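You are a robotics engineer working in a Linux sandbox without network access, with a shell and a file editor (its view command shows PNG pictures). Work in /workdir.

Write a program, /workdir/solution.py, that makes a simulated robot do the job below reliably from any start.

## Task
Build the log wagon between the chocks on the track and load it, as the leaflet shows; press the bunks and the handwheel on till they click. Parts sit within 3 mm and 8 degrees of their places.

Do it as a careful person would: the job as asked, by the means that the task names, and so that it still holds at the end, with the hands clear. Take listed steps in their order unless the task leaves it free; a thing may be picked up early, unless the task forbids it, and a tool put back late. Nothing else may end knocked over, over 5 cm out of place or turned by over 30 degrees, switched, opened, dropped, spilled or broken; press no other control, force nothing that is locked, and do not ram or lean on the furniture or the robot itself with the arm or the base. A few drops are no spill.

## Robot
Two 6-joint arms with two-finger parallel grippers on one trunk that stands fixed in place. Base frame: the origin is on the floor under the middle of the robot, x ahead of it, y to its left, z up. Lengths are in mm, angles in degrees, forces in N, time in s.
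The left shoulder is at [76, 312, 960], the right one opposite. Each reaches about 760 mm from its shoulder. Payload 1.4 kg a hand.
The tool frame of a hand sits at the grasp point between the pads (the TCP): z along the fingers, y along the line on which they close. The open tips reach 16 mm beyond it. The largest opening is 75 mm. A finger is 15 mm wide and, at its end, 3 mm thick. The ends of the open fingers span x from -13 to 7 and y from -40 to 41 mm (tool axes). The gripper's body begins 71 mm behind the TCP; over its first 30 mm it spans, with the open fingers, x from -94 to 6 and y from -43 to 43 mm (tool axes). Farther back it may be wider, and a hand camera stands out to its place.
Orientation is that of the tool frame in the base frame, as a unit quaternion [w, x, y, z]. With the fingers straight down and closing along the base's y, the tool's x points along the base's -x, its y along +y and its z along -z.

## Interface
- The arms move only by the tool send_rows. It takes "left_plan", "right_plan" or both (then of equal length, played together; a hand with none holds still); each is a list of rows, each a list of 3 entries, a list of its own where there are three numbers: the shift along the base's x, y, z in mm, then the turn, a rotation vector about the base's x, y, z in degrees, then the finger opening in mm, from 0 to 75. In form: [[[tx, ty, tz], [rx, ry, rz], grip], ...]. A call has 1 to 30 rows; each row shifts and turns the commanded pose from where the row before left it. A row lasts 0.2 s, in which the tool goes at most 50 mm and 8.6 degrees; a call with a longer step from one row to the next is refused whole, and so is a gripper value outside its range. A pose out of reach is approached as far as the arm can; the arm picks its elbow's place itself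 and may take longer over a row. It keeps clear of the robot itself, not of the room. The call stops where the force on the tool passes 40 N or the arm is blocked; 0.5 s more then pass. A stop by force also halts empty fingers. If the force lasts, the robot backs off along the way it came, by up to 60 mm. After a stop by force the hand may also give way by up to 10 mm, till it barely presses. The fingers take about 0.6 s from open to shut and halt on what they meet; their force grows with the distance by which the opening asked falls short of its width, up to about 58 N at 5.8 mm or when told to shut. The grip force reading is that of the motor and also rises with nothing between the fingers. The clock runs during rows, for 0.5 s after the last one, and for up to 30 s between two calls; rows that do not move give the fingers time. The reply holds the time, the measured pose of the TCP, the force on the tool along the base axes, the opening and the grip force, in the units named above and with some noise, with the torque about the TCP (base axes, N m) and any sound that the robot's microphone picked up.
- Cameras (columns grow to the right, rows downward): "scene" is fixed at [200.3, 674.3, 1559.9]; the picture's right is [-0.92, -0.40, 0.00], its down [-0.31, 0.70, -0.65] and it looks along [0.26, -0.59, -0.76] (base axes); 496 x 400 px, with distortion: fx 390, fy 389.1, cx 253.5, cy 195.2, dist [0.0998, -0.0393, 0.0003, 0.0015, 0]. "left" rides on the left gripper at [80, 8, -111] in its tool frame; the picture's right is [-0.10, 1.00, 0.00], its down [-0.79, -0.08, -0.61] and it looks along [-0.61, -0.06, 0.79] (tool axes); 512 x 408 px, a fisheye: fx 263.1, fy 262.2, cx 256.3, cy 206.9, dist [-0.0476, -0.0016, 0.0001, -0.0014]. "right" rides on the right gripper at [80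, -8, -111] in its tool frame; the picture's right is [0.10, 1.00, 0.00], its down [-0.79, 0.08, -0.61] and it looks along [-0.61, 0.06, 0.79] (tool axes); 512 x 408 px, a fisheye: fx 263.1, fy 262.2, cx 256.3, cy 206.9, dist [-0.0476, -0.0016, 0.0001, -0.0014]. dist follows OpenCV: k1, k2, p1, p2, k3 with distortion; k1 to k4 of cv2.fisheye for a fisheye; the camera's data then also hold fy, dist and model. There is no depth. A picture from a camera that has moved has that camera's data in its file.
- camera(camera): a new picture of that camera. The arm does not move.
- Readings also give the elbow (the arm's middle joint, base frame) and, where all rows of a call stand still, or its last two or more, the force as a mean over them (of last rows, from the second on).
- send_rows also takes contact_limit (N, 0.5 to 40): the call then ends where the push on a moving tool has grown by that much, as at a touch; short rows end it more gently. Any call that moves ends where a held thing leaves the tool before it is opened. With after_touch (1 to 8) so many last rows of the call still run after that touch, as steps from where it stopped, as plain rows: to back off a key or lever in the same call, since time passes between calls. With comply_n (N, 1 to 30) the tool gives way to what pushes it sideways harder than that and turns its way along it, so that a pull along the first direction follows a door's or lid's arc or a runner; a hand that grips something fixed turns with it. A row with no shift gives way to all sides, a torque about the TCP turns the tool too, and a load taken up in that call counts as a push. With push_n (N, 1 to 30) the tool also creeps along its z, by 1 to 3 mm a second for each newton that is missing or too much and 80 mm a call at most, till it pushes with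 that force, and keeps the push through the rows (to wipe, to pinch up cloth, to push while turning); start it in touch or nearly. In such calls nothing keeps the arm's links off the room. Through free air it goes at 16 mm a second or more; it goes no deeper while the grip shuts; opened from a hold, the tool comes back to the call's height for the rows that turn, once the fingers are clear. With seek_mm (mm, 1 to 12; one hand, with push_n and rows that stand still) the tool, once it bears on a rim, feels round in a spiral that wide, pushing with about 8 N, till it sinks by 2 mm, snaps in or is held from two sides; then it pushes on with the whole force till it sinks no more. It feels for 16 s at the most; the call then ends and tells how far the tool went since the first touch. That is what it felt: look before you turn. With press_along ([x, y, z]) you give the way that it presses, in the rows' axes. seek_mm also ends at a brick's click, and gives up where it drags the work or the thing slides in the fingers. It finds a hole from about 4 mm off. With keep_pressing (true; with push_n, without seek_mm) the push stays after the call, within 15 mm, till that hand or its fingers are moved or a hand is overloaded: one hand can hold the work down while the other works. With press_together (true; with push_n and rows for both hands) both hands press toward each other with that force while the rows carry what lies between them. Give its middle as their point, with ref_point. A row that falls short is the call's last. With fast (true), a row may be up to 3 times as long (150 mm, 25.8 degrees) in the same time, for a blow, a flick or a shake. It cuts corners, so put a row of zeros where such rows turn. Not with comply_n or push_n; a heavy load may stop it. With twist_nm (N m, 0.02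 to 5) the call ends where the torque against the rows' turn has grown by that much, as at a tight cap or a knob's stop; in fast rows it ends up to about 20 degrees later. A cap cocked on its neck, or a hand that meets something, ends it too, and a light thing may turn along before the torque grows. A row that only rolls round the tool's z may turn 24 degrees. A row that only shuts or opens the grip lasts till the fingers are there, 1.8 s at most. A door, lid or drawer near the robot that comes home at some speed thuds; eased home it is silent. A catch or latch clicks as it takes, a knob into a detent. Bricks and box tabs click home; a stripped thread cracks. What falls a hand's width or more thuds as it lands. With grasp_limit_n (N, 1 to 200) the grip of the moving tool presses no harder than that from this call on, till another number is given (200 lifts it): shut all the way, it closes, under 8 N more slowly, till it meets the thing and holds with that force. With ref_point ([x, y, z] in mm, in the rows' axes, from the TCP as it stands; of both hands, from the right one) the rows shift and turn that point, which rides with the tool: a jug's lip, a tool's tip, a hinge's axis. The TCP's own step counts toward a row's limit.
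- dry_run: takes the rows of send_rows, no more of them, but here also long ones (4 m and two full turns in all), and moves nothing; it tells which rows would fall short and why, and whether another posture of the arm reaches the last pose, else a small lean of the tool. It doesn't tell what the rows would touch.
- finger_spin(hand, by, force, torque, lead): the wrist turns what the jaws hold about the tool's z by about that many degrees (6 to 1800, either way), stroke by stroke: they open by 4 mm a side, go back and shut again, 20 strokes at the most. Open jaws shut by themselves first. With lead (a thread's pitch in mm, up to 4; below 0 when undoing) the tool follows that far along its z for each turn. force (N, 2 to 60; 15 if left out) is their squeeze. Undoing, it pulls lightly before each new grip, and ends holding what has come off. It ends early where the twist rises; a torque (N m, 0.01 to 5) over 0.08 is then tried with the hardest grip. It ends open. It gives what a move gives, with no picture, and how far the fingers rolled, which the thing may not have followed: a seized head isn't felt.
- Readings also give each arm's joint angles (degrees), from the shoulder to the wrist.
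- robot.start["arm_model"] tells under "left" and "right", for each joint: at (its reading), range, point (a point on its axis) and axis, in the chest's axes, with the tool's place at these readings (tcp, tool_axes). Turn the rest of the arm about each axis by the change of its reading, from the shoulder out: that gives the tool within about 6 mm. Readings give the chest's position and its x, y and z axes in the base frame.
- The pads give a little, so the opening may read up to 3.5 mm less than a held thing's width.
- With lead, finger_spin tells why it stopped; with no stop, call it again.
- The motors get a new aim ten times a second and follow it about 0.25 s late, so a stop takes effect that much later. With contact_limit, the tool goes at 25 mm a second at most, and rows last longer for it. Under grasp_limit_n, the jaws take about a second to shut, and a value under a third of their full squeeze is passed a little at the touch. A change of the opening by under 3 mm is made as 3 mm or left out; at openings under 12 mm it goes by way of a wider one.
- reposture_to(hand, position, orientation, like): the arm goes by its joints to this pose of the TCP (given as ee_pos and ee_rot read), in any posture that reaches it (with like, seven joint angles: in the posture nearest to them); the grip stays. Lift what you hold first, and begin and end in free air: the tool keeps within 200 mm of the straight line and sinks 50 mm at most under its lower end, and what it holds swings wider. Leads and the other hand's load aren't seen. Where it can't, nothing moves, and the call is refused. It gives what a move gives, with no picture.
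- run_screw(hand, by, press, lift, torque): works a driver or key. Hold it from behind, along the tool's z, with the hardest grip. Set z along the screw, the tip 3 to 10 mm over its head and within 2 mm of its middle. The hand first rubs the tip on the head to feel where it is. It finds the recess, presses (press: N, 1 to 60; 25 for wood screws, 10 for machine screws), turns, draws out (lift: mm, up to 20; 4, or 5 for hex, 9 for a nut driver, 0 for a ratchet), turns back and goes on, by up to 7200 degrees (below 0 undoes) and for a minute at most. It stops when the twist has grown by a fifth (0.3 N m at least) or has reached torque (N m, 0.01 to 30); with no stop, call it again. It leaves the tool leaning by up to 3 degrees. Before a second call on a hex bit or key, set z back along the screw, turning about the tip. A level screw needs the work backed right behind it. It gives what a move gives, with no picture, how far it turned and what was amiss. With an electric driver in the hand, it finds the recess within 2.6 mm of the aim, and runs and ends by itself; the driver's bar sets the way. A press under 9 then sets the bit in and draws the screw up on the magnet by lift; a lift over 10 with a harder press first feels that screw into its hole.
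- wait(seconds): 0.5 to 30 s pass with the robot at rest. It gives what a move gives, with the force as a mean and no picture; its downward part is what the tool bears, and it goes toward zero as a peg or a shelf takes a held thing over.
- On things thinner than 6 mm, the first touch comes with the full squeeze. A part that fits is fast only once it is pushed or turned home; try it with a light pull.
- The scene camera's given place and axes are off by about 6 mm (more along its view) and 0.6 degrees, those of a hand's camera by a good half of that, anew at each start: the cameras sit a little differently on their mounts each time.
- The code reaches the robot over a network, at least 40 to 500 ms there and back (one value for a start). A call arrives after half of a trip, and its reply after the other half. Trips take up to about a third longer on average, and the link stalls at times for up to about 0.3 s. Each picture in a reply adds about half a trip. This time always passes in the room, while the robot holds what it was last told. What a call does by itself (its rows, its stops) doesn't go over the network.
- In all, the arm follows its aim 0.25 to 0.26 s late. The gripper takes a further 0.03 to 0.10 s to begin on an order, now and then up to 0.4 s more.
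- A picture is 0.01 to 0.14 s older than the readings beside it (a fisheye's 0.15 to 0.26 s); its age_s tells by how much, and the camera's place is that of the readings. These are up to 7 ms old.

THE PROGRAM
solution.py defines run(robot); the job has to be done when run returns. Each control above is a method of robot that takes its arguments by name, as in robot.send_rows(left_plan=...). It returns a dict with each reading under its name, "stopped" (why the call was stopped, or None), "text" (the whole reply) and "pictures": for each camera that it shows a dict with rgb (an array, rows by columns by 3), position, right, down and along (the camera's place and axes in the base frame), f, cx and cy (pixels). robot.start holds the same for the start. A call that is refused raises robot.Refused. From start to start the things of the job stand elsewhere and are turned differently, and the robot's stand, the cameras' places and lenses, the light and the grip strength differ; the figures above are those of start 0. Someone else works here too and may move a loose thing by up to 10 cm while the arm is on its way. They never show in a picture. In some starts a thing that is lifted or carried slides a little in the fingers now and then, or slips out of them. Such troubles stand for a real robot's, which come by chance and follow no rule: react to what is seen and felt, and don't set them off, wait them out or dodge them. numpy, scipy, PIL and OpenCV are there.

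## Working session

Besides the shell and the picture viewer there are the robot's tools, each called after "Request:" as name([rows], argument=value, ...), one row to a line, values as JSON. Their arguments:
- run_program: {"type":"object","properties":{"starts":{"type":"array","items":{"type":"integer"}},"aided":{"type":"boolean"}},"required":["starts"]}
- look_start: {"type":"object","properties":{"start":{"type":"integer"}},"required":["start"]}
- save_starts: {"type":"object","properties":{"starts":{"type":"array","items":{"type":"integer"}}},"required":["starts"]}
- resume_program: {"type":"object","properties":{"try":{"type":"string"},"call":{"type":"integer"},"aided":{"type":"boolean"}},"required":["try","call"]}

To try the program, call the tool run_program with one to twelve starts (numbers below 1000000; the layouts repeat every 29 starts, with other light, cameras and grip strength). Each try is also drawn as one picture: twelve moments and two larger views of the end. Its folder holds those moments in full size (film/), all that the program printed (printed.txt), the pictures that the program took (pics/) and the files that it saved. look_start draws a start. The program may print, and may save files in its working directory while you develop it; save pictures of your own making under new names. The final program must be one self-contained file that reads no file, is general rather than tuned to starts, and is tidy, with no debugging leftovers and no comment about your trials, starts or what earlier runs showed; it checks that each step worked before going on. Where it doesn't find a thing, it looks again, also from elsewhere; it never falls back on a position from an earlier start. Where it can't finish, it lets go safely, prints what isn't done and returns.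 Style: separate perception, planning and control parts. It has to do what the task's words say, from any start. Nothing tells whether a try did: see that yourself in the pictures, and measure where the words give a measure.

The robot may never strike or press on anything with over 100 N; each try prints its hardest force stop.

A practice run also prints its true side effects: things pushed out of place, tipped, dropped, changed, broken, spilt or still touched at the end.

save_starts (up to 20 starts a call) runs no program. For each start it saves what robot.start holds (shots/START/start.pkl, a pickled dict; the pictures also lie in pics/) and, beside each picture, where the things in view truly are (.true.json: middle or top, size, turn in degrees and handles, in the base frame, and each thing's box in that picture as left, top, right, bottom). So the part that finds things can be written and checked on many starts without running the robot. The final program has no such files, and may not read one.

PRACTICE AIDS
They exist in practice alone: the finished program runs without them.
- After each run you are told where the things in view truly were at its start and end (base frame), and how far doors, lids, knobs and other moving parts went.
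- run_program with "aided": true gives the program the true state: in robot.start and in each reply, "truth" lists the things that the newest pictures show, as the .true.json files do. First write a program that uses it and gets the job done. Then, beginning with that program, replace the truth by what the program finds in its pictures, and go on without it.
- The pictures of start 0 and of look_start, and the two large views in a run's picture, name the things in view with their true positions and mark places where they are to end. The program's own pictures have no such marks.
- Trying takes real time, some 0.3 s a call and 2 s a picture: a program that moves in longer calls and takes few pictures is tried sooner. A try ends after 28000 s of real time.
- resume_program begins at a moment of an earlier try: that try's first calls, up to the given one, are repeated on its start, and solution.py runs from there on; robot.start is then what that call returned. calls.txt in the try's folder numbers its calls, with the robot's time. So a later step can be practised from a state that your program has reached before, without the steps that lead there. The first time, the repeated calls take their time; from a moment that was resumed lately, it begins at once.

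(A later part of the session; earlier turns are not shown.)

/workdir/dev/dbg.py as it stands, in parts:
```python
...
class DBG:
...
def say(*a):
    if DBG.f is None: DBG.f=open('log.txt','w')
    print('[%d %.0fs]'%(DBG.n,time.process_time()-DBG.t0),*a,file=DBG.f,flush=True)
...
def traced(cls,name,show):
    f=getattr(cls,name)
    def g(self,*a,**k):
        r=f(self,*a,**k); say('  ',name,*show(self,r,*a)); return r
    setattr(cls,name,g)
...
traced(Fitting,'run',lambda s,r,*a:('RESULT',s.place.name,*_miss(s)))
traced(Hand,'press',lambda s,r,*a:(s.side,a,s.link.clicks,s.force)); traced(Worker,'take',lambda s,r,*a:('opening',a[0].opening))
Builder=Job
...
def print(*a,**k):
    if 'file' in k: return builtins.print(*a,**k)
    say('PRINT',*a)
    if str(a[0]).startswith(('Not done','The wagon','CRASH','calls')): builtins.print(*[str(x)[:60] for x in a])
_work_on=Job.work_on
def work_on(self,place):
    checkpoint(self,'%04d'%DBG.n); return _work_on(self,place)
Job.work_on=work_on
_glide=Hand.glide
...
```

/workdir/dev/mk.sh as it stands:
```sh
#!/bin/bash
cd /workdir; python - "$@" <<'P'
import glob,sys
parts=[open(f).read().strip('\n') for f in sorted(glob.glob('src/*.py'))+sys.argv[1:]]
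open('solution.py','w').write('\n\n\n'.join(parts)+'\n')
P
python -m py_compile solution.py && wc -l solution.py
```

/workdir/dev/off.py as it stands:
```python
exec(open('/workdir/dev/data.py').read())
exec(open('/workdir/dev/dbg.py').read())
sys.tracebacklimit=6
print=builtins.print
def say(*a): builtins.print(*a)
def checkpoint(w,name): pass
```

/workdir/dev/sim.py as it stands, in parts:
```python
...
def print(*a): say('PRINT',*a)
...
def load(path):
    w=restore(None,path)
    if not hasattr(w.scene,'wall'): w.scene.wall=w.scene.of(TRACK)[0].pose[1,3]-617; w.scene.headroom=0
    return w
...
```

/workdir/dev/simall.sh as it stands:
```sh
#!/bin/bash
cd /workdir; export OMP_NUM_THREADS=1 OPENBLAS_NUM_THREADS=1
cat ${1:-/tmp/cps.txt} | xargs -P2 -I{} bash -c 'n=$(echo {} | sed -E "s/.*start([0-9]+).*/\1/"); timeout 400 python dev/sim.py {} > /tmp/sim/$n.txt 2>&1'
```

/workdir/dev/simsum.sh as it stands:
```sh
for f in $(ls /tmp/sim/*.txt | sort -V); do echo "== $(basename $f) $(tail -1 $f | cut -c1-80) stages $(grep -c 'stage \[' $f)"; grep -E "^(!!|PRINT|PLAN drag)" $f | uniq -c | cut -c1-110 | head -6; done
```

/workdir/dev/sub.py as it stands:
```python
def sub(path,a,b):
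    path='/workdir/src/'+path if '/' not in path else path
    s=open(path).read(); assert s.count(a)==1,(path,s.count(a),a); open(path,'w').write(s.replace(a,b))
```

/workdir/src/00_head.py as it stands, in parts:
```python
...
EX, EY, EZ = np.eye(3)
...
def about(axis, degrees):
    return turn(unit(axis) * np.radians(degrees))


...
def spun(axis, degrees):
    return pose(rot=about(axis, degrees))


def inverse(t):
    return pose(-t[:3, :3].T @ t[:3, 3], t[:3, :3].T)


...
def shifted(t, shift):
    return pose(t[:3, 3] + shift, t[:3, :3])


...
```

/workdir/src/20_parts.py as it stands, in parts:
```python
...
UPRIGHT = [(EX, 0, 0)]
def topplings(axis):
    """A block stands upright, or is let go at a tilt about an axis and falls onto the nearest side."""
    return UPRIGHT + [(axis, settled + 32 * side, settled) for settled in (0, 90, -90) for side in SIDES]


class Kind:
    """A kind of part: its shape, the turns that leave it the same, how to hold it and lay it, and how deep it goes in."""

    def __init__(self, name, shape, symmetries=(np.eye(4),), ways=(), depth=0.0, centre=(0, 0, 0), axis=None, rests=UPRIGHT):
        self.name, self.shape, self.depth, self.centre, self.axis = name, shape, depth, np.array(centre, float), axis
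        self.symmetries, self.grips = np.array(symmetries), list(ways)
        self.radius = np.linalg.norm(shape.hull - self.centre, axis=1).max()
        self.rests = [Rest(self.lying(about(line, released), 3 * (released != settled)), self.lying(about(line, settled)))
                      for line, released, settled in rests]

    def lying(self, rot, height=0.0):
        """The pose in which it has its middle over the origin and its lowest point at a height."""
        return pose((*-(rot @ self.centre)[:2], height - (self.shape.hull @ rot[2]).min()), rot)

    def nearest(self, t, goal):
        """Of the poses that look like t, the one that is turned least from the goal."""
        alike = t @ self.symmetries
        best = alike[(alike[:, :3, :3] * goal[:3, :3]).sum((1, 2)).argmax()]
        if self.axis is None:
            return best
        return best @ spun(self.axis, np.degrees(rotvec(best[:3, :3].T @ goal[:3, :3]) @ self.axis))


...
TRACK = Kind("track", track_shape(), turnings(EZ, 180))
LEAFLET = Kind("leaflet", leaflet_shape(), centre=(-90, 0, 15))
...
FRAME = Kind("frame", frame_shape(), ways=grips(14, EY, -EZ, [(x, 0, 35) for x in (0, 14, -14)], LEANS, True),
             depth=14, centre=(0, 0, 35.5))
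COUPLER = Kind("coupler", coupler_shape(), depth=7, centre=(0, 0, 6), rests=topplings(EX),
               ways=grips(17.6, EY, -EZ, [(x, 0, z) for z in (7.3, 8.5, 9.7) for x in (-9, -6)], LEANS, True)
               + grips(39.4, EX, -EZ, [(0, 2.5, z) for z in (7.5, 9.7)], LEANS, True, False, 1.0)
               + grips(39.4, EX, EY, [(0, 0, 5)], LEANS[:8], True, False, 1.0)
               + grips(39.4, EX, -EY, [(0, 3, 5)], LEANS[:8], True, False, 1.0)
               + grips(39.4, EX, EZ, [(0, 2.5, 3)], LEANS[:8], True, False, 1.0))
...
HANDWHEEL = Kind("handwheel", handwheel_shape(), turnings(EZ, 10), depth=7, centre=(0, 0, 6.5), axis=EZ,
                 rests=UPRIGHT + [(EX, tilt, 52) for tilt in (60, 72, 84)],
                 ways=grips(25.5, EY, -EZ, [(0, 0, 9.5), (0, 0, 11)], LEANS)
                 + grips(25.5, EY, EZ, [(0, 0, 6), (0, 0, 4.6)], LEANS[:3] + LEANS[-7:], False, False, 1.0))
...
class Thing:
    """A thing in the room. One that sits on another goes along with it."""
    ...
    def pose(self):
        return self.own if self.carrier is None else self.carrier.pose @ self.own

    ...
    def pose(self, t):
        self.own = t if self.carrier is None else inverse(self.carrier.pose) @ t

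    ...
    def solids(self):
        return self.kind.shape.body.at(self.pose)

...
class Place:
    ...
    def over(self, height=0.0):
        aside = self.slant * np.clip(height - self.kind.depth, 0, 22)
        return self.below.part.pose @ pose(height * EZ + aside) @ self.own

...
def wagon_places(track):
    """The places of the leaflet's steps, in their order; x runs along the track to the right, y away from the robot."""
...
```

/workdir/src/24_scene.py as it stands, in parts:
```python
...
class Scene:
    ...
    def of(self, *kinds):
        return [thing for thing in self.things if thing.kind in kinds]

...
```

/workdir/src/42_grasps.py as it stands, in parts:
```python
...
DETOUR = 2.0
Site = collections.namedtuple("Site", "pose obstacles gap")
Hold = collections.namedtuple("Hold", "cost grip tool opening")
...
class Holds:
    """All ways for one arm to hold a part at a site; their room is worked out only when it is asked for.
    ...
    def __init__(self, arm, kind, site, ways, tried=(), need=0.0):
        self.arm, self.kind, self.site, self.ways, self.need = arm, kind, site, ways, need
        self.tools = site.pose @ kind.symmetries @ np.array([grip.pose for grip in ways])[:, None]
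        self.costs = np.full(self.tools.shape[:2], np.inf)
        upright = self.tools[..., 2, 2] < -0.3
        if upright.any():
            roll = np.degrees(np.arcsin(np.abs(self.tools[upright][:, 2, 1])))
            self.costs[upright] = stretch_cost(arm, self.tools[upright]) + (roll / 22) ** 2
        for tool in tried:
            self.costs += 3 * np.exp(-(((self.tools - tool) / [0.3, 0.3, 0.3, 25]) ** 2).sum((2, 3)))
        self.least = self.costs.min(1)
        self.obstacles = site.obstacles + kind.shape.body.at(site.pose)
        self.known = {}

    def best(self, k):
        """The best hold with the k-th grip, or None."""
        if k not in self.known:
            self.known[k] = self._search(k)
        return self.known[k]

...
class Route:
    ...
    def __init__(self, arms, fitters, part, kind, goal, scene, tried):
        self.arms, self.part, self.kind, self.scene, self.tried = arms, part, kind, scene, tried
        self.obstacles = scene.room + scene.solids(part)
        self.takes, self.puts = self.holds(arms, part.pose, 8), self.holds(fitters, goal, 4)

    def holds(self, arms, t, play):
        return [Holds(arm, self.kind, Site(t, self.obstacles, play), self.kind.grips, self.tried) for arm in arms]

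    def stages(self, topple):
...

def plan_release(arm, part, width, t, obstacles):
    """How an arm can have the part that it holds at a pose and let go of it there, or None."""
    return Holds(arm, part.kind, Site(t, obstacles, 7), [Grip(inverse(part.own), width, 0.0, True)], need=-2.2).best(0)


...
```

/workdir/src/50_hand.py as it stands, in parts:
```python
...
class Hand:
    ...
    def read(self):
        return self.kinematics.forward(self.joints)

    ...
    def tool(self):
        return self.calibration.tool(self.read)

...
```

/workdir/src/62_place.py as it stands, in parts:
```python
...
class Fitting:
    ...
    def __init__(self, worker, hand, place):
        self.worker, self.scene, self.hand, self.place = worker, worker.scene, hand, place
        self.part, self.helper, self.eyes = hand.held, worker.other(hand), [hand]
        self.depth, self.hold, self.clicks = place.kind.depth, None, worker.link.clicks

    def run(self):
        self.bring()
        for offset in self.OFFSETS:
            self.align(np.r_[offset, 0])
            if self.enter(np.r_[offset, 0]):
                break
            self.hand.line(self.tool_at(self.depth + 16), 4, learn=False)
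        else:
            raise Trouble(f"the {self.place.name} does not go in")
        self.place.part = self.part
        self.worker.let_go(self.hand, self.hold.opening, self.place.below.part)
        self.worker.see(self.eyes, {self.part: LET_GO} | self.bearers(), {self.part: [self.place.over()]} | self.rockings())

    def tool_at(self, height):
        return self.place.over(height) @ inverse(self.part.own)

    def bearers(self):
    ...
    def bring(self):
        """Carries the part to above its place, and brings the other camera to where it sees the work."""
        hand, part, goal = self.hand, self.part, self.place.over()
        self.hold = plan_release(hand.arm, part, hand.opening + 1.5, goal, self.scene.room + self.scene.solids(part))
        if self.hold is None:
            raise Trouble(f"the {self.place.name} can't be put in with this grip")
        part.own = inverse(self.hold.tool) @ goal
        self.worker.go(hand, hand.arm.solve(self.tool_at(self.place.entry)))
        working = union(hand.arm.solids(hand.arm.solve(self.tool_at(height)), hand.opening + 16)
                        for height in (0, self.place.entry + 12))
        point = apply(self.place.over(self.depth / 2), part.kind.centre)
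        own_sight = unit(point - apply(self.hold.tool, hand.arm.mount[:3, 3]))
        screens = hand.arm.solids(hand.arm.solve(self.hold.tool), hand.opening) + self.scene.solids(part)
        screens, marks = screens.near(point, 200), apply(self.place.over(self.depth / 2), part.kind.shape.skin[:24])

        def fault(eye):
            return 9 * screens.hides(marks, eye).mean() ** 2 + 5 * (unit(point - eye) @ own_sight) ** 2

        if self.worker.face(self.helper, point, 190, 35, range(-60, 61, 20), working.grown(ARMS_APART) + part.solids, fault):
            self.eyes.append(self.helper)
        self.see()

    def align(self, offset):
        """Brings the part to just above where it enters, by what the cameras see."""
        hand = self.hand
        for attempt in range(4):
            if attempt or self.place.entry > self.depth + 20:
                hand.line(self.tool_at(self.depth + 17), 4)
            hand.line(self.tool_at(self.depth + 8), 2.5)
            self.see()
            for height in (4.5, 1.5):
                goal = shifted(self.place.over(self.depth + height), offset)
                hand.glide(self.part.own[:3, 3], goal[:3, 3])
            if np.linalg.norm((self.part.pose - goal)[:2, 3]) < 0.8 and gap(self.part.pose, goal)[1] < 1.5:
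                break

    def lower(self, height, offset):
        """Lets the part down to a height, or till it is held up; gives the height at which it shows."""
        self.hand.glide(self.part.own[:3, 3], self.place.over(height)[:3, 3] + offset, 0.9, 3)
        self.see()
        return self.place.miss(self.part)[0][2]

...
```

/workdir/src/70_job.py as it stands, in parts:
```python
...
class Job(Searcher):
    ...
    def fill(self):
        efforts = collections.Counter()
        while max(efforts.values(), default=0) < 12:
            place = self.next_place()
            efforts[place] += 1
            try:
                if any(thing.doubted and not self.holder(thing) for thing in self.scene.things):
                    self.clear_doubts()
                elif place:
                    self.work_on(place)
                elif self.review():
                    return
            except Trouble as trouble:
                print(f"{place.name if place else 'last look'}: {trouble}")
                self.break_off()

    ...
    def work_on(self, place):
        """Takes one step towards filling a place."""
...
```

```bash
cd /workdir && for s in 3 24; do head -7 /tmp/sim/$s.txt | tail -4 | cut -c1-170; done; grep -B1 -A1 "no view" /tmp/sim/{1,9}.txt | cut -c1-170; grep "stage \[" /tmp/sim/{10,14,0}.txt | cut -c10-180;  grep -h "PLAN" /tmp/sim/*.txt | awk '{for(i=1;i<=NF;i++) if($i=="cost" && $(i+1)>6) print}' | cut -c1-170 | grep -v "coupler" | head -30
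```

```text
PLAN left coupler [587.23 285.6  755.75] left cost 1.3 take [ 0.32 -0.1  -0.94] 34 put [-0.17 -0.3  -0.94] 24 stage [443.67  59.4  742.  ] 1.8s
PLAN left coupler [443.67  59.41 748.  ] left cost 0.6 take [ 0.  0. -1.] 34 put [ 0.  0. -1.] 24 stage [443.67  59.4  742.  ] 1.8s
PLAN left coupler [443.68  59.4  748.  ] left cost 0.6 take [ 0.  0. -1.] 34 put [ 0.  0. -1.] 24 stage [443.67  59.4  742.  ] 1.8s
PLAN left coupler [443.68  59.4  748.  ] left cost 0.6 take [ 0.  0. -1.] 34 put [ 0.  0. -1.] 24 stage [443.67  59.4  742.  ] 1.8s
PLAN frame [427.55 140.53 777.5 ] left cost 0.0 take [-0.09 -0.15 -0.98] 30 put [-0.09 -0.15 -0.98] 20 stage [427.56 140.54 742.  ] 0.2s
PLAN frame [427.55 140.52 777.5 ] left cost 0.0 take [-0.09 -0.15 -0.98] 30 put [-0.09 -0.15 -0.98] 20 stage [427.56 140.54 742.  ] 0.2s
PLAN frame [427.55 140.52 777.5 ] left cost 0.0 take [-0.09 -0.15 -0.98] 30 put [-0.09 -0.15 -0.98] 20 stage [427.56 140.54 742.  ] 0.2s
PLAN frame [427.55 140.52 777.5 ] left cost 0.0 take [-0.09 -0.15 -0.98] 30 put [-0.09 -0.15 -0.98] 20 stage [427.56 140.54 742.  ] 0.2s
/tmp/sim/1.txt-PLAN near log [ 445.69 -225.43  765.13] right cost 4.3 take [ 0.04 -0.   -1.  ] 46 put [ 0.64 -0.   -0.77] 38 stage None 5.4s
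/tmp/sim/1.txt:!! no view for left
/tmp/sim/1.txt-PLAN top log [ 558.   -225.38  764.45] right cost 0.7 take [-0.03  0.34 -0.94] 46 put [ 0.16  0.34 -0.93] 38 stage None 0.1s
--
/tmp/sim/9.txt-PLAN near log [ 445.15 -255.4   765.35] right cost 4.5 take [-0.03 -0.   -1.  ] 46 put [ 0.64 -0.   -0.77] 38 stage None 6.0s
/tmp/sim/9.txt:!! no view for left
/tmp/sim/9.txt-PLAN top log [ 556.96 -258.81  765.38] right cost 0.5 take [-0.01  0.5  -0.87] 46 put [ 0.    0.5  -0.87] 38 stage None 0.1s
10.txt:PLAN right coupler [547.71 322.85 755.65] left cost 5.5 take [-0.   -0.01 -1.  ] 34 put [ 0.  0. -1.] 30 stage [466.   165.36 742.  ] 8.2s
10.txt:PLAN left bunk [ 442.01 -267.46  756.87] right cost 0.6 take [ 0.17  0.01 -0.98] 34 put [ 0.    0.17 -0.98] 30 stage [456.    -4.64 742.  ] 1.2s
10.txt:PLAN right bunk [ 368.74 -114.58  751.38] right cost 8.0 take [ 0.05  0.17 -0.98] 30 put [ 0.64  0.57 -0.52] 20 stage [456.    -4.64 742.  ] 2.1s
10.txt:PLAN handwheel [715.83 327.3  749.94] left cost 3.9 take [ 0.68  0.18 -0.71] 37 put [ 0.68  0.18 -0.71] 27 stage [429.77 109.26 746.02] 1.0s
10.txt:PLAN handwheel [425.86 112.64 749.94] left cost 1.0 take [ 0.61 -0.52 -0.6 ] 42 put [ 0.  0. -1.] 38 stage [425.83 112.65 742.  ] 1.7s
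10.txt:PLAN far log [ 587.59 -189.39  765.52] right cost 1.0 take [ 0.21  0.14 -0.97] 46 put [ 0.09 -0.15 -0.98] 42 stage [376.    25.36 756.62] 1.7s
10.txt:PLAN top log [ 643.99 -193.23  764.83] right cost 1.9 take [ 0.31 -0.02 -0.95] 46 put [ 0.  0. -1.] 42 stage [376.    25.36 756.62] 1.6s
14.txt:PLAN left coupler [507.79 333.45 755.56] left cost 1.5 take [-0.02 -0.01 -1.  ] 34 put [ 0.  0. -1.] 30 stage [384.42 154.57 742.  ] 5.1s
14.txt:PLAN right coupler [703.39 381.44 747.97] left cost 5.1 take [ 0.63  0.03 -0.77] 34 put [-0.   -0.64 -0.77] 30 stage [384.42 154.57 742.  ] 4.2s
14.txt:PLAN left bunk [ 393.58 -245.76  755.4 ] right cost 0.4 take [ 0.    0.32 -0.95] 34 put [ 0.15 -0.09 -0.98] 30 stage [419.75  48.54 742.  ] 0.7s
14.txt:PLAN handwheel [603.36 386.71 756.94] left cost 0.9 take [ 0.35 -0.06 -0.94] 42 put [-0.22 -0.26 -0.94] 38 stage [339.75  28.54 742.  ] 0.4s
14.txt:PLAN top log [ 608.03 -120.    765.72] right cost 1.1 take [ 0.17  0.18 -0.97] 46 put [-0.15  0.09 -0.98] 42 stage [339.75  58.54 756.62] 1.2s
0.txt:PLAN right coupler [698.79 371.98 747.74] left cost 7.9 take [ 0.63 -0.37 -0.68] 55 put [ 0.35  0.61 -0.71] 51 stage [473.07  83.16 742.  ] 2.8s
0.txt:PLAN left bunk [ 430.8  -267.84  756.8 ] right cost 0.5 take [ 0.  0. -1.] 34 put [ 0.  0. -1.] 30 stage [383.07 -16.84 742.  ] 0.8s
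0.txt:PLAN handwheel [749.87 354.66 748.5 ] left cost 5.2 take [ 0.74 -0.   -0.67] 42 put [ 0.59 -0.49 -0.64] 38 stage [433.07  97.25 742.  ] 1.5s
0.txt:PLAN top log [ 663.25 -182.33  764.49] right cost 2.1 take [ 0.29  0.35 -0.89] 46 put [ 0.17  0.3  -0.94] 42 stage [383.07   3.16 756.62] 1.6s
PLAN right bunk [ 368.74 -114.58  751.38] right cost 8.0 take [ 0.05  0.17 -0.98] 30 put [ 0.64  0.57 -0.52] 20 stage [456.    -4.64 742.  ] 2.1s
PLAN handwheel [646.03 331.61 750.3 ] left cost 7.6 take [ 0.5   0.   -0.87] 29 put [ 0.5   0.   -0.87] 31 stage [378.83 107.35 747.53] 1.9s
PLAN right bunk [ 258.69 -399.13  751.06] right cost 9.5 take [ 0.03 -0.17 -0.98] 30 put [ 0.17  0.84 -0.52] 20 stage [295.23  -3.81 742.  ] 2.1s
PLAN right bunk [ 209.14 -330.17  751.04] right cost 8.9 take [-0.04  0.17 -0.98] 30 put [-0.17  0.84 -0.52] 20 stage [260.3  -12.61 742.  ] 1.9s
PLAN right bunk [ 367.9  -390.63  751.05] right cost 11.0 take [ 0.34 -0.02 -0.94] 21 put [ 0.52  0.69 -0.5 ] 20 stage [405.12 -32.45 742.  ] 2.0s
```

```bash
cd /workdir && cat > /tmp/t9.py <<'E'
import sys; sys.argv=['x']
exec(open('/workdir/dev/sim.py').read())
w=load('runs/035_start24/cp_survey.pkl'); tr=w.scene.of(TRACK)[0]; lf=w.scene.of(LEAFLET)[0]; p0,l0=tr.pose,lf.pose
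builtins.print([h.arm.base for h in w.hands], w.left.kinematics.links, w.left.calibration.state[:6])
for xt in (590,608):
  for yt in (-15,25,65,115,165):
    d=np.array([xt,yt,p0[2,3]])-p0[:3,3]; tr.pose=shifted(p0,d); lf.pose=shifted(l0,d); w.scene.things=[tr,lf]; w.scene.wall=yt-617
    out=[]
    for pl in wagon_places(tr):
        th=Thing(pl.kind,pl.over()); res='--'
        for a in (0,2,4,6,8,10) if pl.kind in (FRAME,COUPLER) else (0,):
            g=pose(pl.over()[:3,3],about(EY,-a)@pl.over()[:3,:3]); best=[]
            for h in (w.hands if pl.kind is not HANDWHEEL else w.hands[1:]):
                H=Holds(h.arm,pl.kind,Site(g,w.scene.room+w.scene.solids(),4),pl.kind.grips)
                ks=[k for k in np.argsort(H.least+[x.cost for x in H.ways]) if H.ways[k].fitting and H.least[k]<np.inf][:14]
                best+=[(H.best(k).cost+H.ways[k].cost,h.side[0],H.best(k).tool[2,2]) for k in ks if H.best(k)]
            if best: b=min(best); res='%s%s%.0f/%.0f'%('t%d'%a if a else '',b[1].upper(),b[0],np.degrees(np.arccos(-b[2]))); break
        out.append(res); pl.part=th; w.scene.things.append(th)
    builtins.print(xt,yt,' '.join(out))
E
python /tmp/t9.py 2>&1 | tail -14
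```

```text
[array([ 60.76, 300.85, 919.15]), array([  74.76, -294.63,  921.  ])] [ 20.46-263.2j 251.31 +22.j ] [ 0.25 -0.39 -0.48 -3.25  0.37  3.36]
590 -15 L0/27 R0/25 R2/50 L3/50 R1/35 L1/30 R1/30 R0/20 R1/35 L1/40 R0/20 L1/30 R1/28 L4/41 R2/41
590 25 L0/25 R0/27 R3/55 L3/50 R1/40 L1/30 R1/30 R0/20 R1/40 L1/35 R1/30 L1/30 L1/36 L4/41 R3/41
590 65 L0/25 R1/31 L3/55 L5/45 R2/45 L1/20 L1/35 R1/30 R1/40 L1/35 L1/30 L0/20 L1/28 L4/41 L2/41
590 115 L0/20 L0/27 L3/55 t2L2/10 R2/50 L0/20 L1/30 R1/30 L1/40 L1/30 L1/30 L0/20 L1/28 L4/40 L1/31
590 165 L0/20 L0/25 L4/50 t2L2/2 R3/55 L0/20 L1/30 R1/35 L1/35 L1/30 L0/20 L0/20 L1/31 L4/40 L1/22
608 -15 L1/31 R0/27 R4/60 t2L5/60 R4/55 L1/35 R1/30 R0/20 R1/40 L2/45 R1/30 L1/30 R1/36 L4/41 R5/51
608 25 L0/27 R1/27 R5/60 t4L4/50 R3/55 L1/30 R1/30 R1/30 R1/40 L1/40 R1/30 L1/30 L2/44 R4/41 L5/22
608 65 L0/25 R1/31 R5/65 t6L2/40 R3/55 L1/30 L1/40 R1/30 L2/45 L1/35 R1/30 L1/30 L1/36 L4/40 L2/20
608 115 L0/25 L1/30 t2L5/60 t6L2/12 R4/60 L1/30 L1/30 R1/35 L1/40 L1/35 L1/30 L0/20 L1/28 L4/40 L2/20
608 165 L0/20 L0/25 t4L4/50 t6L2/6 R4/65 L1/20 L1/30 R1/40 L1/40 L1/35 L1/30 L0/20 L1/28 L4/40 L2/20
```

```bash
cd /workdir && python - <<'E'
exec(open('/workdir/dev/sub.py').read())
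sub('20_parts.py','''    """A kind of part: its shape, the turns that leave it the same, how to hold it and lay it, and how deep it goes in."""

    def __init__(self, name, shape, symmetries=(np.eye(4),), ways=(), depth=0.0, centre=(0, 0, 0), axis=None, rests=UPRIGHT):
        self.name, self.shape, self.depth, self.centre, self.axis = name, shape, depth, np.array(centre, float), axis
        self.symmetries, self.grips = np.array(symmetries), list(ways)
''','''    """A kind of part: its shape, the turns that leave it the same, how to hold it and lay it, and how deep it goes in.

    One with a pivot also goes in a little tilted about that line along its x, which lets the arm reach farther."""

    def __init__(self, name, shape, symmetries=(np.eye(4),), ways=(), depth=0.0, centre=(0, 0, 0), axis=None,
                 rests=UPRIGHT, pivot=None):
        self.name, self.shape, self.depth, self.centre, self.axis = name, shape, depth, np.array(centre, float), axis
        self.symmetries, self.grips = np.array(symmetries), list(ways)
        self.tilts = {} if pivot is None else {
            angle: pose(pivot * EZ) @ spun(EX, angle) @ pose(-pivot * EZ) for angle in (-7, -5, -3, 3, 5, 7)}
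''')
sub('20_parts.py','depth=14, centre=(0, 0, 35.5))','depth=14, centre=(0, 0, 35.5), pivot=14)')
sub('20_parts.py','centre=(0, 0, 6), rests=topplings(EX),','centre=(0, 0, 6), rests=topplings(EX), pivot=1,')
sub('42_grasps.py','''Site = collections.namedtuple("Site", "pose obstacles gap")''','''Site = collections.namedtuple("Site", "pose obstacles gap final", defaults=[False])''')
sub('42_grasps.py','''        self.tools = site.pose @ kind.symmetries @ np.array([grip.pose for grip in ways])[:, None]
''','''        tilts = kind.tilts if site.final else {}
        self.tools = site.pose @ np.array([*kind.symmetries, *tilts.values()]) @ np.array([grip.pose for grip in ways])[:, None]
''')
sub('42_grasps.py','''        for tool in tried:
''','''        self.costs += np.r_[np.zeros(len(kind.symmetries)), (np.array(list(tilts)) / 3) ** 2]
        for tool in tried:
''')
sub('42_grasps.py','''self.holds(fitters, goal, 4)

    def holds(self, arms, t, play):
        return [Holds(arm, self.kind, Site(t, self.obstacles, play), self.kind.grips, self.tried) for arm in arms]
''','''self.holds(fitters, goal, 4, True)

    def holds(self, arms, t, play, final=False):
        return [Holds(arm, self.kind, Site(t, self.obstacles, play, final), self.kind.grips, self.tried) for arm in arms]
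''')
sub('42_grasps.py','''def plan_release(arm, part, width, t, obstacles):
    """How an arm can have the part that it holds at a pose and let go of it there, or None."""
    return Holds(arm, part.kind, Site(t, obstacles, 7), [''','''def plan_release(arm, part, width, t, obstacles, final=False):
    """How an arm can have the part that it holds at a pose and let go of it there, or None."""
    return Holds(arm, part.kind, Site(t, obstacles, 7, final), [''')
sub('62_place.py','''        self.depth, self.hold, self.clicks = place.kind.depth, None, worker.link.clicks
''','''        self.depth, self.hold, self.turned, self.clicks = place.kind.depth, None, np.eye(4), worker.link.clicks
''')
sub('62_place.py','''    def tool_at(self, height):
        return self.place.over(height) @ inverse(self.part.own)
''','''    def goal(self, height):
        return self.place.over(height) @ self.turned

    def tool_at(self, height):
        return self.goal(height) @ inverse(self.part.own)
''')
sub('62_place.py','''goal, self.scene.room + self.scene.solids(part))
''','''goal, self.scene.room + self.scene.solids(part), True)
''')
sub('62_place.py','''        part.own = inverse(self.hold.tool) @ goal
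''','''        self.turned = inverse(goal) @ self.hold.tool @ part.own
''')
sub('62_place.py','goal = shifted(self.place.over(self.depth + height), offset)','goal = shifted(self.goal(self.depth + height), offset)')
sub('62_place.py','self.place.over(height)[:3, 3] + offset','self.goal(height)[:3, 3] + offset')
sub('62_place.py','{self.part: [self.place.over()]}','{self.part: [self.place.kind.nearest(self.place.over(), self.part.pose)]}')
E
grep -n "def follow" -A22 src/24_scene.py | head -5; cat > /tmp/c3.txt <<'E'
runs/035_start24/cp_survey.pkl
runs/035_start3/cp_survey.pkl
runs/035_start7/cp_survey.pkl
runs/035_start10/cp_survey.pkl
E
rm /tmp/sim/*; dev/simall.sh /tmp/c3.txt; bash dev/simsum.sh; grep -h "PLAN \(frame\|left coupler\|right coupler\)" /tmp/sim/*.txt | cut -c1-160
```

```text
70:    def follow(self, thing, views, spread, axes, expected=()):
71-        """The best fit of a thing near where it was. Where it may be expected, it is taken to be unless that fits worse."""
72-        prior, screens, first = spread_prior(spread, axes), self.screens(thing), thing.pose
73-        loose = np.array(spread) * [1, 1, 1, *[np.pi / 180] * 3] * (np.array(spread) >= [2, 2, 2, 4, 4, 4])
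74-        guesses = [first, *slides(thing.kind, first, (0.1, 0.2, 0.35) if thing.kind is LOG and loose.any() else ())]
== 3.txt DONE 29s stages 3
      1 PLAN drag coupler [-66.36 -22.27   0.  ] to r=675
== 7.txt DONE 31s stages 5
      1 PLAN drag coupler [-57.47 -39.97   0.  ] to r=689
== 10.txt DONE 39s stages 7
      1 PLAN drag handwheel [-66.09 -23.07   0.  ] to r=659
== 24.txt DONE 35s stages 5
      1 PLAN drag coupler [ -43.07 -101.22    0.  ] to r=690
      1 PLAN drag coupler [-29.11  -7.26   0.  ] to r=661
PLAN frame [525.76 413.18 785.33] left cost 1.6 take [ 0.7  -0.08 -0.71] 30 put [ 0.   -0.71 -0.71] 22 stage None 0.0s
PLAN left coupler [613.14 304.43 755.48] left cost 2.9 take [ 0.35 -0.45 -0.82] 34 put [ 0.   -0.57 -0.82] 26 stage None 1.6s
PLAN right coupler [547.71 322.85 755.65] left cost 5.0 take [-0.   -0.01 -1.  ] 34 put [ 0.  0. -1.] 30 stage [466.   165.36 742.  ] 7.7s
PLAN right coupler [466.   165.38 748.  ] right cost 4.3 take [ 0.    0.71 -0.71] 34 put [ 0.04  0.71 -0.71] 26 stage None 0.5s
PLAN frame [543.74 451.47 785.36] left cost 4.6 take [ 0.77 -0.01 -0.64] 30 put [ 0.03 -0.77 -0.64] 22 stage None 0.1s
PLAN left coupler [575.12 364.3  755.56] left cost 3.4 take [ 0. -0. -1.] 25 put [ 0.11 -0.   -0.99] 26 stage None 0.7s
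PLAN right coupler NONE 0.6s
PLAN right coupler NONE 0.8s
PLAN right coupler [721.39 281.69 748.26] left cost 6.1 take [ 0.68 -0.18 -0.71] 50 put [ 0.68 -0.18 -0.71] 40 stage [447.42 141.06 742.27] 1.4s
PLAN right coupler [447.44 140.89 748.26] left cost 5.1 take [-0.01  0.03 -1.  ] 34 put [ 0.  0. -1.] 30 stage [447.46 140.88 742.  ] 4.3s
PLAN right coupler [447.45 140.87 748.  ] right cost 4.4 take [ 0.    0.77 -0.64] 34 put [ 0.07  0.77 -0.64] 26 stage None 0.4s
PLAN frame [540.58 362.23 785.19] left cost 4.0 take [ 0.82 -0.04 -0.57] 30 put [ 0.03 -0.82 -0.57] 22 stage None 0.0s
PLAN left coupler [587.23 285.6  755.75] left cost 3.3 take [ 0.47 -0.14 -0.87] 34 put [ 0.09 -0.5  -0.86] 26 stage None 0.4s
PLAN right coupler NONE 0.2s
PLAN right coupler [733.17 319.12 748.2 ] left cost 7.0 take [ 0.7  -0.21 -0.68] 55 put [ 0.61  0.35 -0.71] 51 stage [488.85 -65.09 742.  ] 1.8s
PLAN right coupler [488.89 -65.09 748.  ] right cost 2.9 take [ 0.35 -0.61 -0.71] 34 put [ 0.04  0.71 -0.71] 26 stage None 0.4s
PLAN frame [552.84 453.11 785.46] left cost 2.4 take [ 0.64 -0.   -0.77] 30 put [ 0.04 -0.64 -0.76] 22 stage None 0.0s
PLAN left coupler [581.77 339.33 755.66] left cost 2.7 take [ 0.16  0.3  -0.94] 34 put [ 0.05 -0.34 -0.94] 26 stage None 0.3s
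PLAN right coupler NONE 0.8s
PLAN right coupler [749.11 323.26 748.09] left cost 7.8 take [ 0.77  0.   -0.64] 57 put [ 0.77  0.   -0.64] 47 stage [437.44 149.11 742.09] 1.4s
PLAN right coupler [437.31 149.05 748.09] right cost 6.4 take [-0.23  0.74 -0.64] 34 put [ 0.09  0.77 -0.64] 26 stage None 3.8s
```

```bash
cd /workdir; for s in 1 5 9 13; do echo "start $s: $(tail -1 runs/034_start$s/calls.txt | cut -c1-80) | cams $(grep -c camera runs/034_start$s/calls.txt) glide calls $(grep ' glide ' runs/034_start$s/log.txt | awk '{s+=$(NF-1)} END {print s, NR}') $(tail -1 runs/034_start$s/log.txt | cut -c1-60)"; done; stat -c '%y %n' runs/034_start1/cp_*.pkl | cut -c12-19,36- | sed 's/runs.034_start1.//' | tr '\n' ' '; grep "PLAN\|RESULT" runs/034_start1/log.txt | cut -c1-60 | head -30; nproc
```

```text
start 1: 1377 3206.7 s send_rows | cams 484 glide calls 299 66 [1377 496s] PRINT calls 1377 cpu 496
start 5: 1431 2490.1 s send_rows | cams 492 glide calls 328 74 [1431 516s] PRINT calls 1431 cpu 516
start 9: 1099 1903.1 s send_rows | cams 321 glide calls 371 89 [1099 249s] PRINT calls 1099 cpu 249
start 13: 2303 4826.7 s send_rows | cams 916 glide calls 356 85 [2303 928s] PRINT calls 2303 cpu 928
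02:51:46 cp_0055.pkl 02:53:21 cp_0109.pkl 02:53:46 cp_0123.pkl 02:53:53 cp_0124.pkl 02:54:27 cp_0139.pkl 02:55:28 cp_0168.pkl 02:56:48 cp_0200.pkl 02:58:55 cp_0269.pkl 03:01:03 cp_0346.pkl 03:01:25 cp_0360.pkl 03:02:13 cp_0386.pkl 03:04:02 cp_0439.pkl 03:06:08 cp_0474.pkl 03:07:26 cp_0499.pkl 03:10:08 cp_0580.pkl 03:12:15 cp_0638.pkl 03:17:42 cp_0729.pkl 03:18:57 cp_0756.pkl 03:28:48 cp_1016.pkl 03:39:49 cp_1325.pkl [55 53s] PLAN left wheelset [ 309.51 -201.51  768.38] right 
[109 60s]    run RESULT left wheelset [-0.43  0.01 -0.01] 2.
[109 60s] PLAN right wheelset [318.06 -99.64 759.9 ] right c
[139 69s] PLAN right wheelset [328.66  46.09 760.03] left co
[168 87s] PLAN right wheelset [396.38 -93.57 759.87] right c
[200 103s] PLAN right wheelset [455.78 -34.87 773.62] right 
[269 112s]    run RESULT right wheelset [ 1.08 -0.67  0.1 ] 
[269 112s] PLAN frame [423.47 348.5  785.22] left cost 0.0 t
[346 126s]    run RESULT frame [0.26 0.76 0.58] 0.2
[346 127s] PLAN left coupler [634.59 278.27 747.45] left cos
[386 132s] PLAN left coupler [333.16  46.96 748.15] left cos
[439 139s]    run RESULT left coupler [-0.8   0.09 -0.15] 7.
[439 140s] PLAN left coupler [483.97 174.47 802.09] left cos
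[499 161s] PLAN frame [486.86  52.22 818.3 ] left cost 0.2 t
[580 176s]    run RESULT frame [-0.03 -0.2   0.46] 0.4
[580 176s] PLAN left coupler [463.37 264.72 755.49] left cos
[638 184s]    run RESULT left coupler [-0.37  0.05 -0.53] 7.
[638 184s] PLAN left coupler [482.55 175.82 801.65] left cos
[756 234s] PLAN frame [531.52  -3.68 796.95] left cost 0.8 t
[1016 356s] PLAN frame [484.16  47.16 801.64] left cost 0.4 
[1325 492s] PLAN left coupler [285.5  163.53 747.92] left co
2
```

```bash
cd /workdir && python - <<'E'
exec(open('/workdir/dev/sub.py').read())
sub('70_job.py','default=0) < 12','default=0) < 16')
sub('/workdir/dev/dbg.py','''def work_on(self,place):
''','''def work_on(self,place):
    if DBG.n>2000 or DBG.__dict__.get('troubles',0)>11: raise RuntimeError('dev cap')
''')
sub('/workdir/dev/dbg.py','''    say('PRINT',*a)
''','''    say('PRINT',*a); DBG.troubles=DBG.__dict__.get('troubles',0)+1
''')
sub('/workdir/dev/dbg.py',"traced(Hand,'press'","traced(Hand,'ease',lambda s,r,*a:(s.side,s.force,s.tool[:3,3])); traced(Worker,'drag',lambda s,r,*a:(a[2].shift,)); traced(Worker,'let_go',lambda s,r,*a:(a[0].force,))\ntraced(Hand,'press'")
E
rm -rf runs/034_start*/w runs/03[6-9]*; dev/mk.sh dev/dbg.py
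```

```text
2851 solution.py
```

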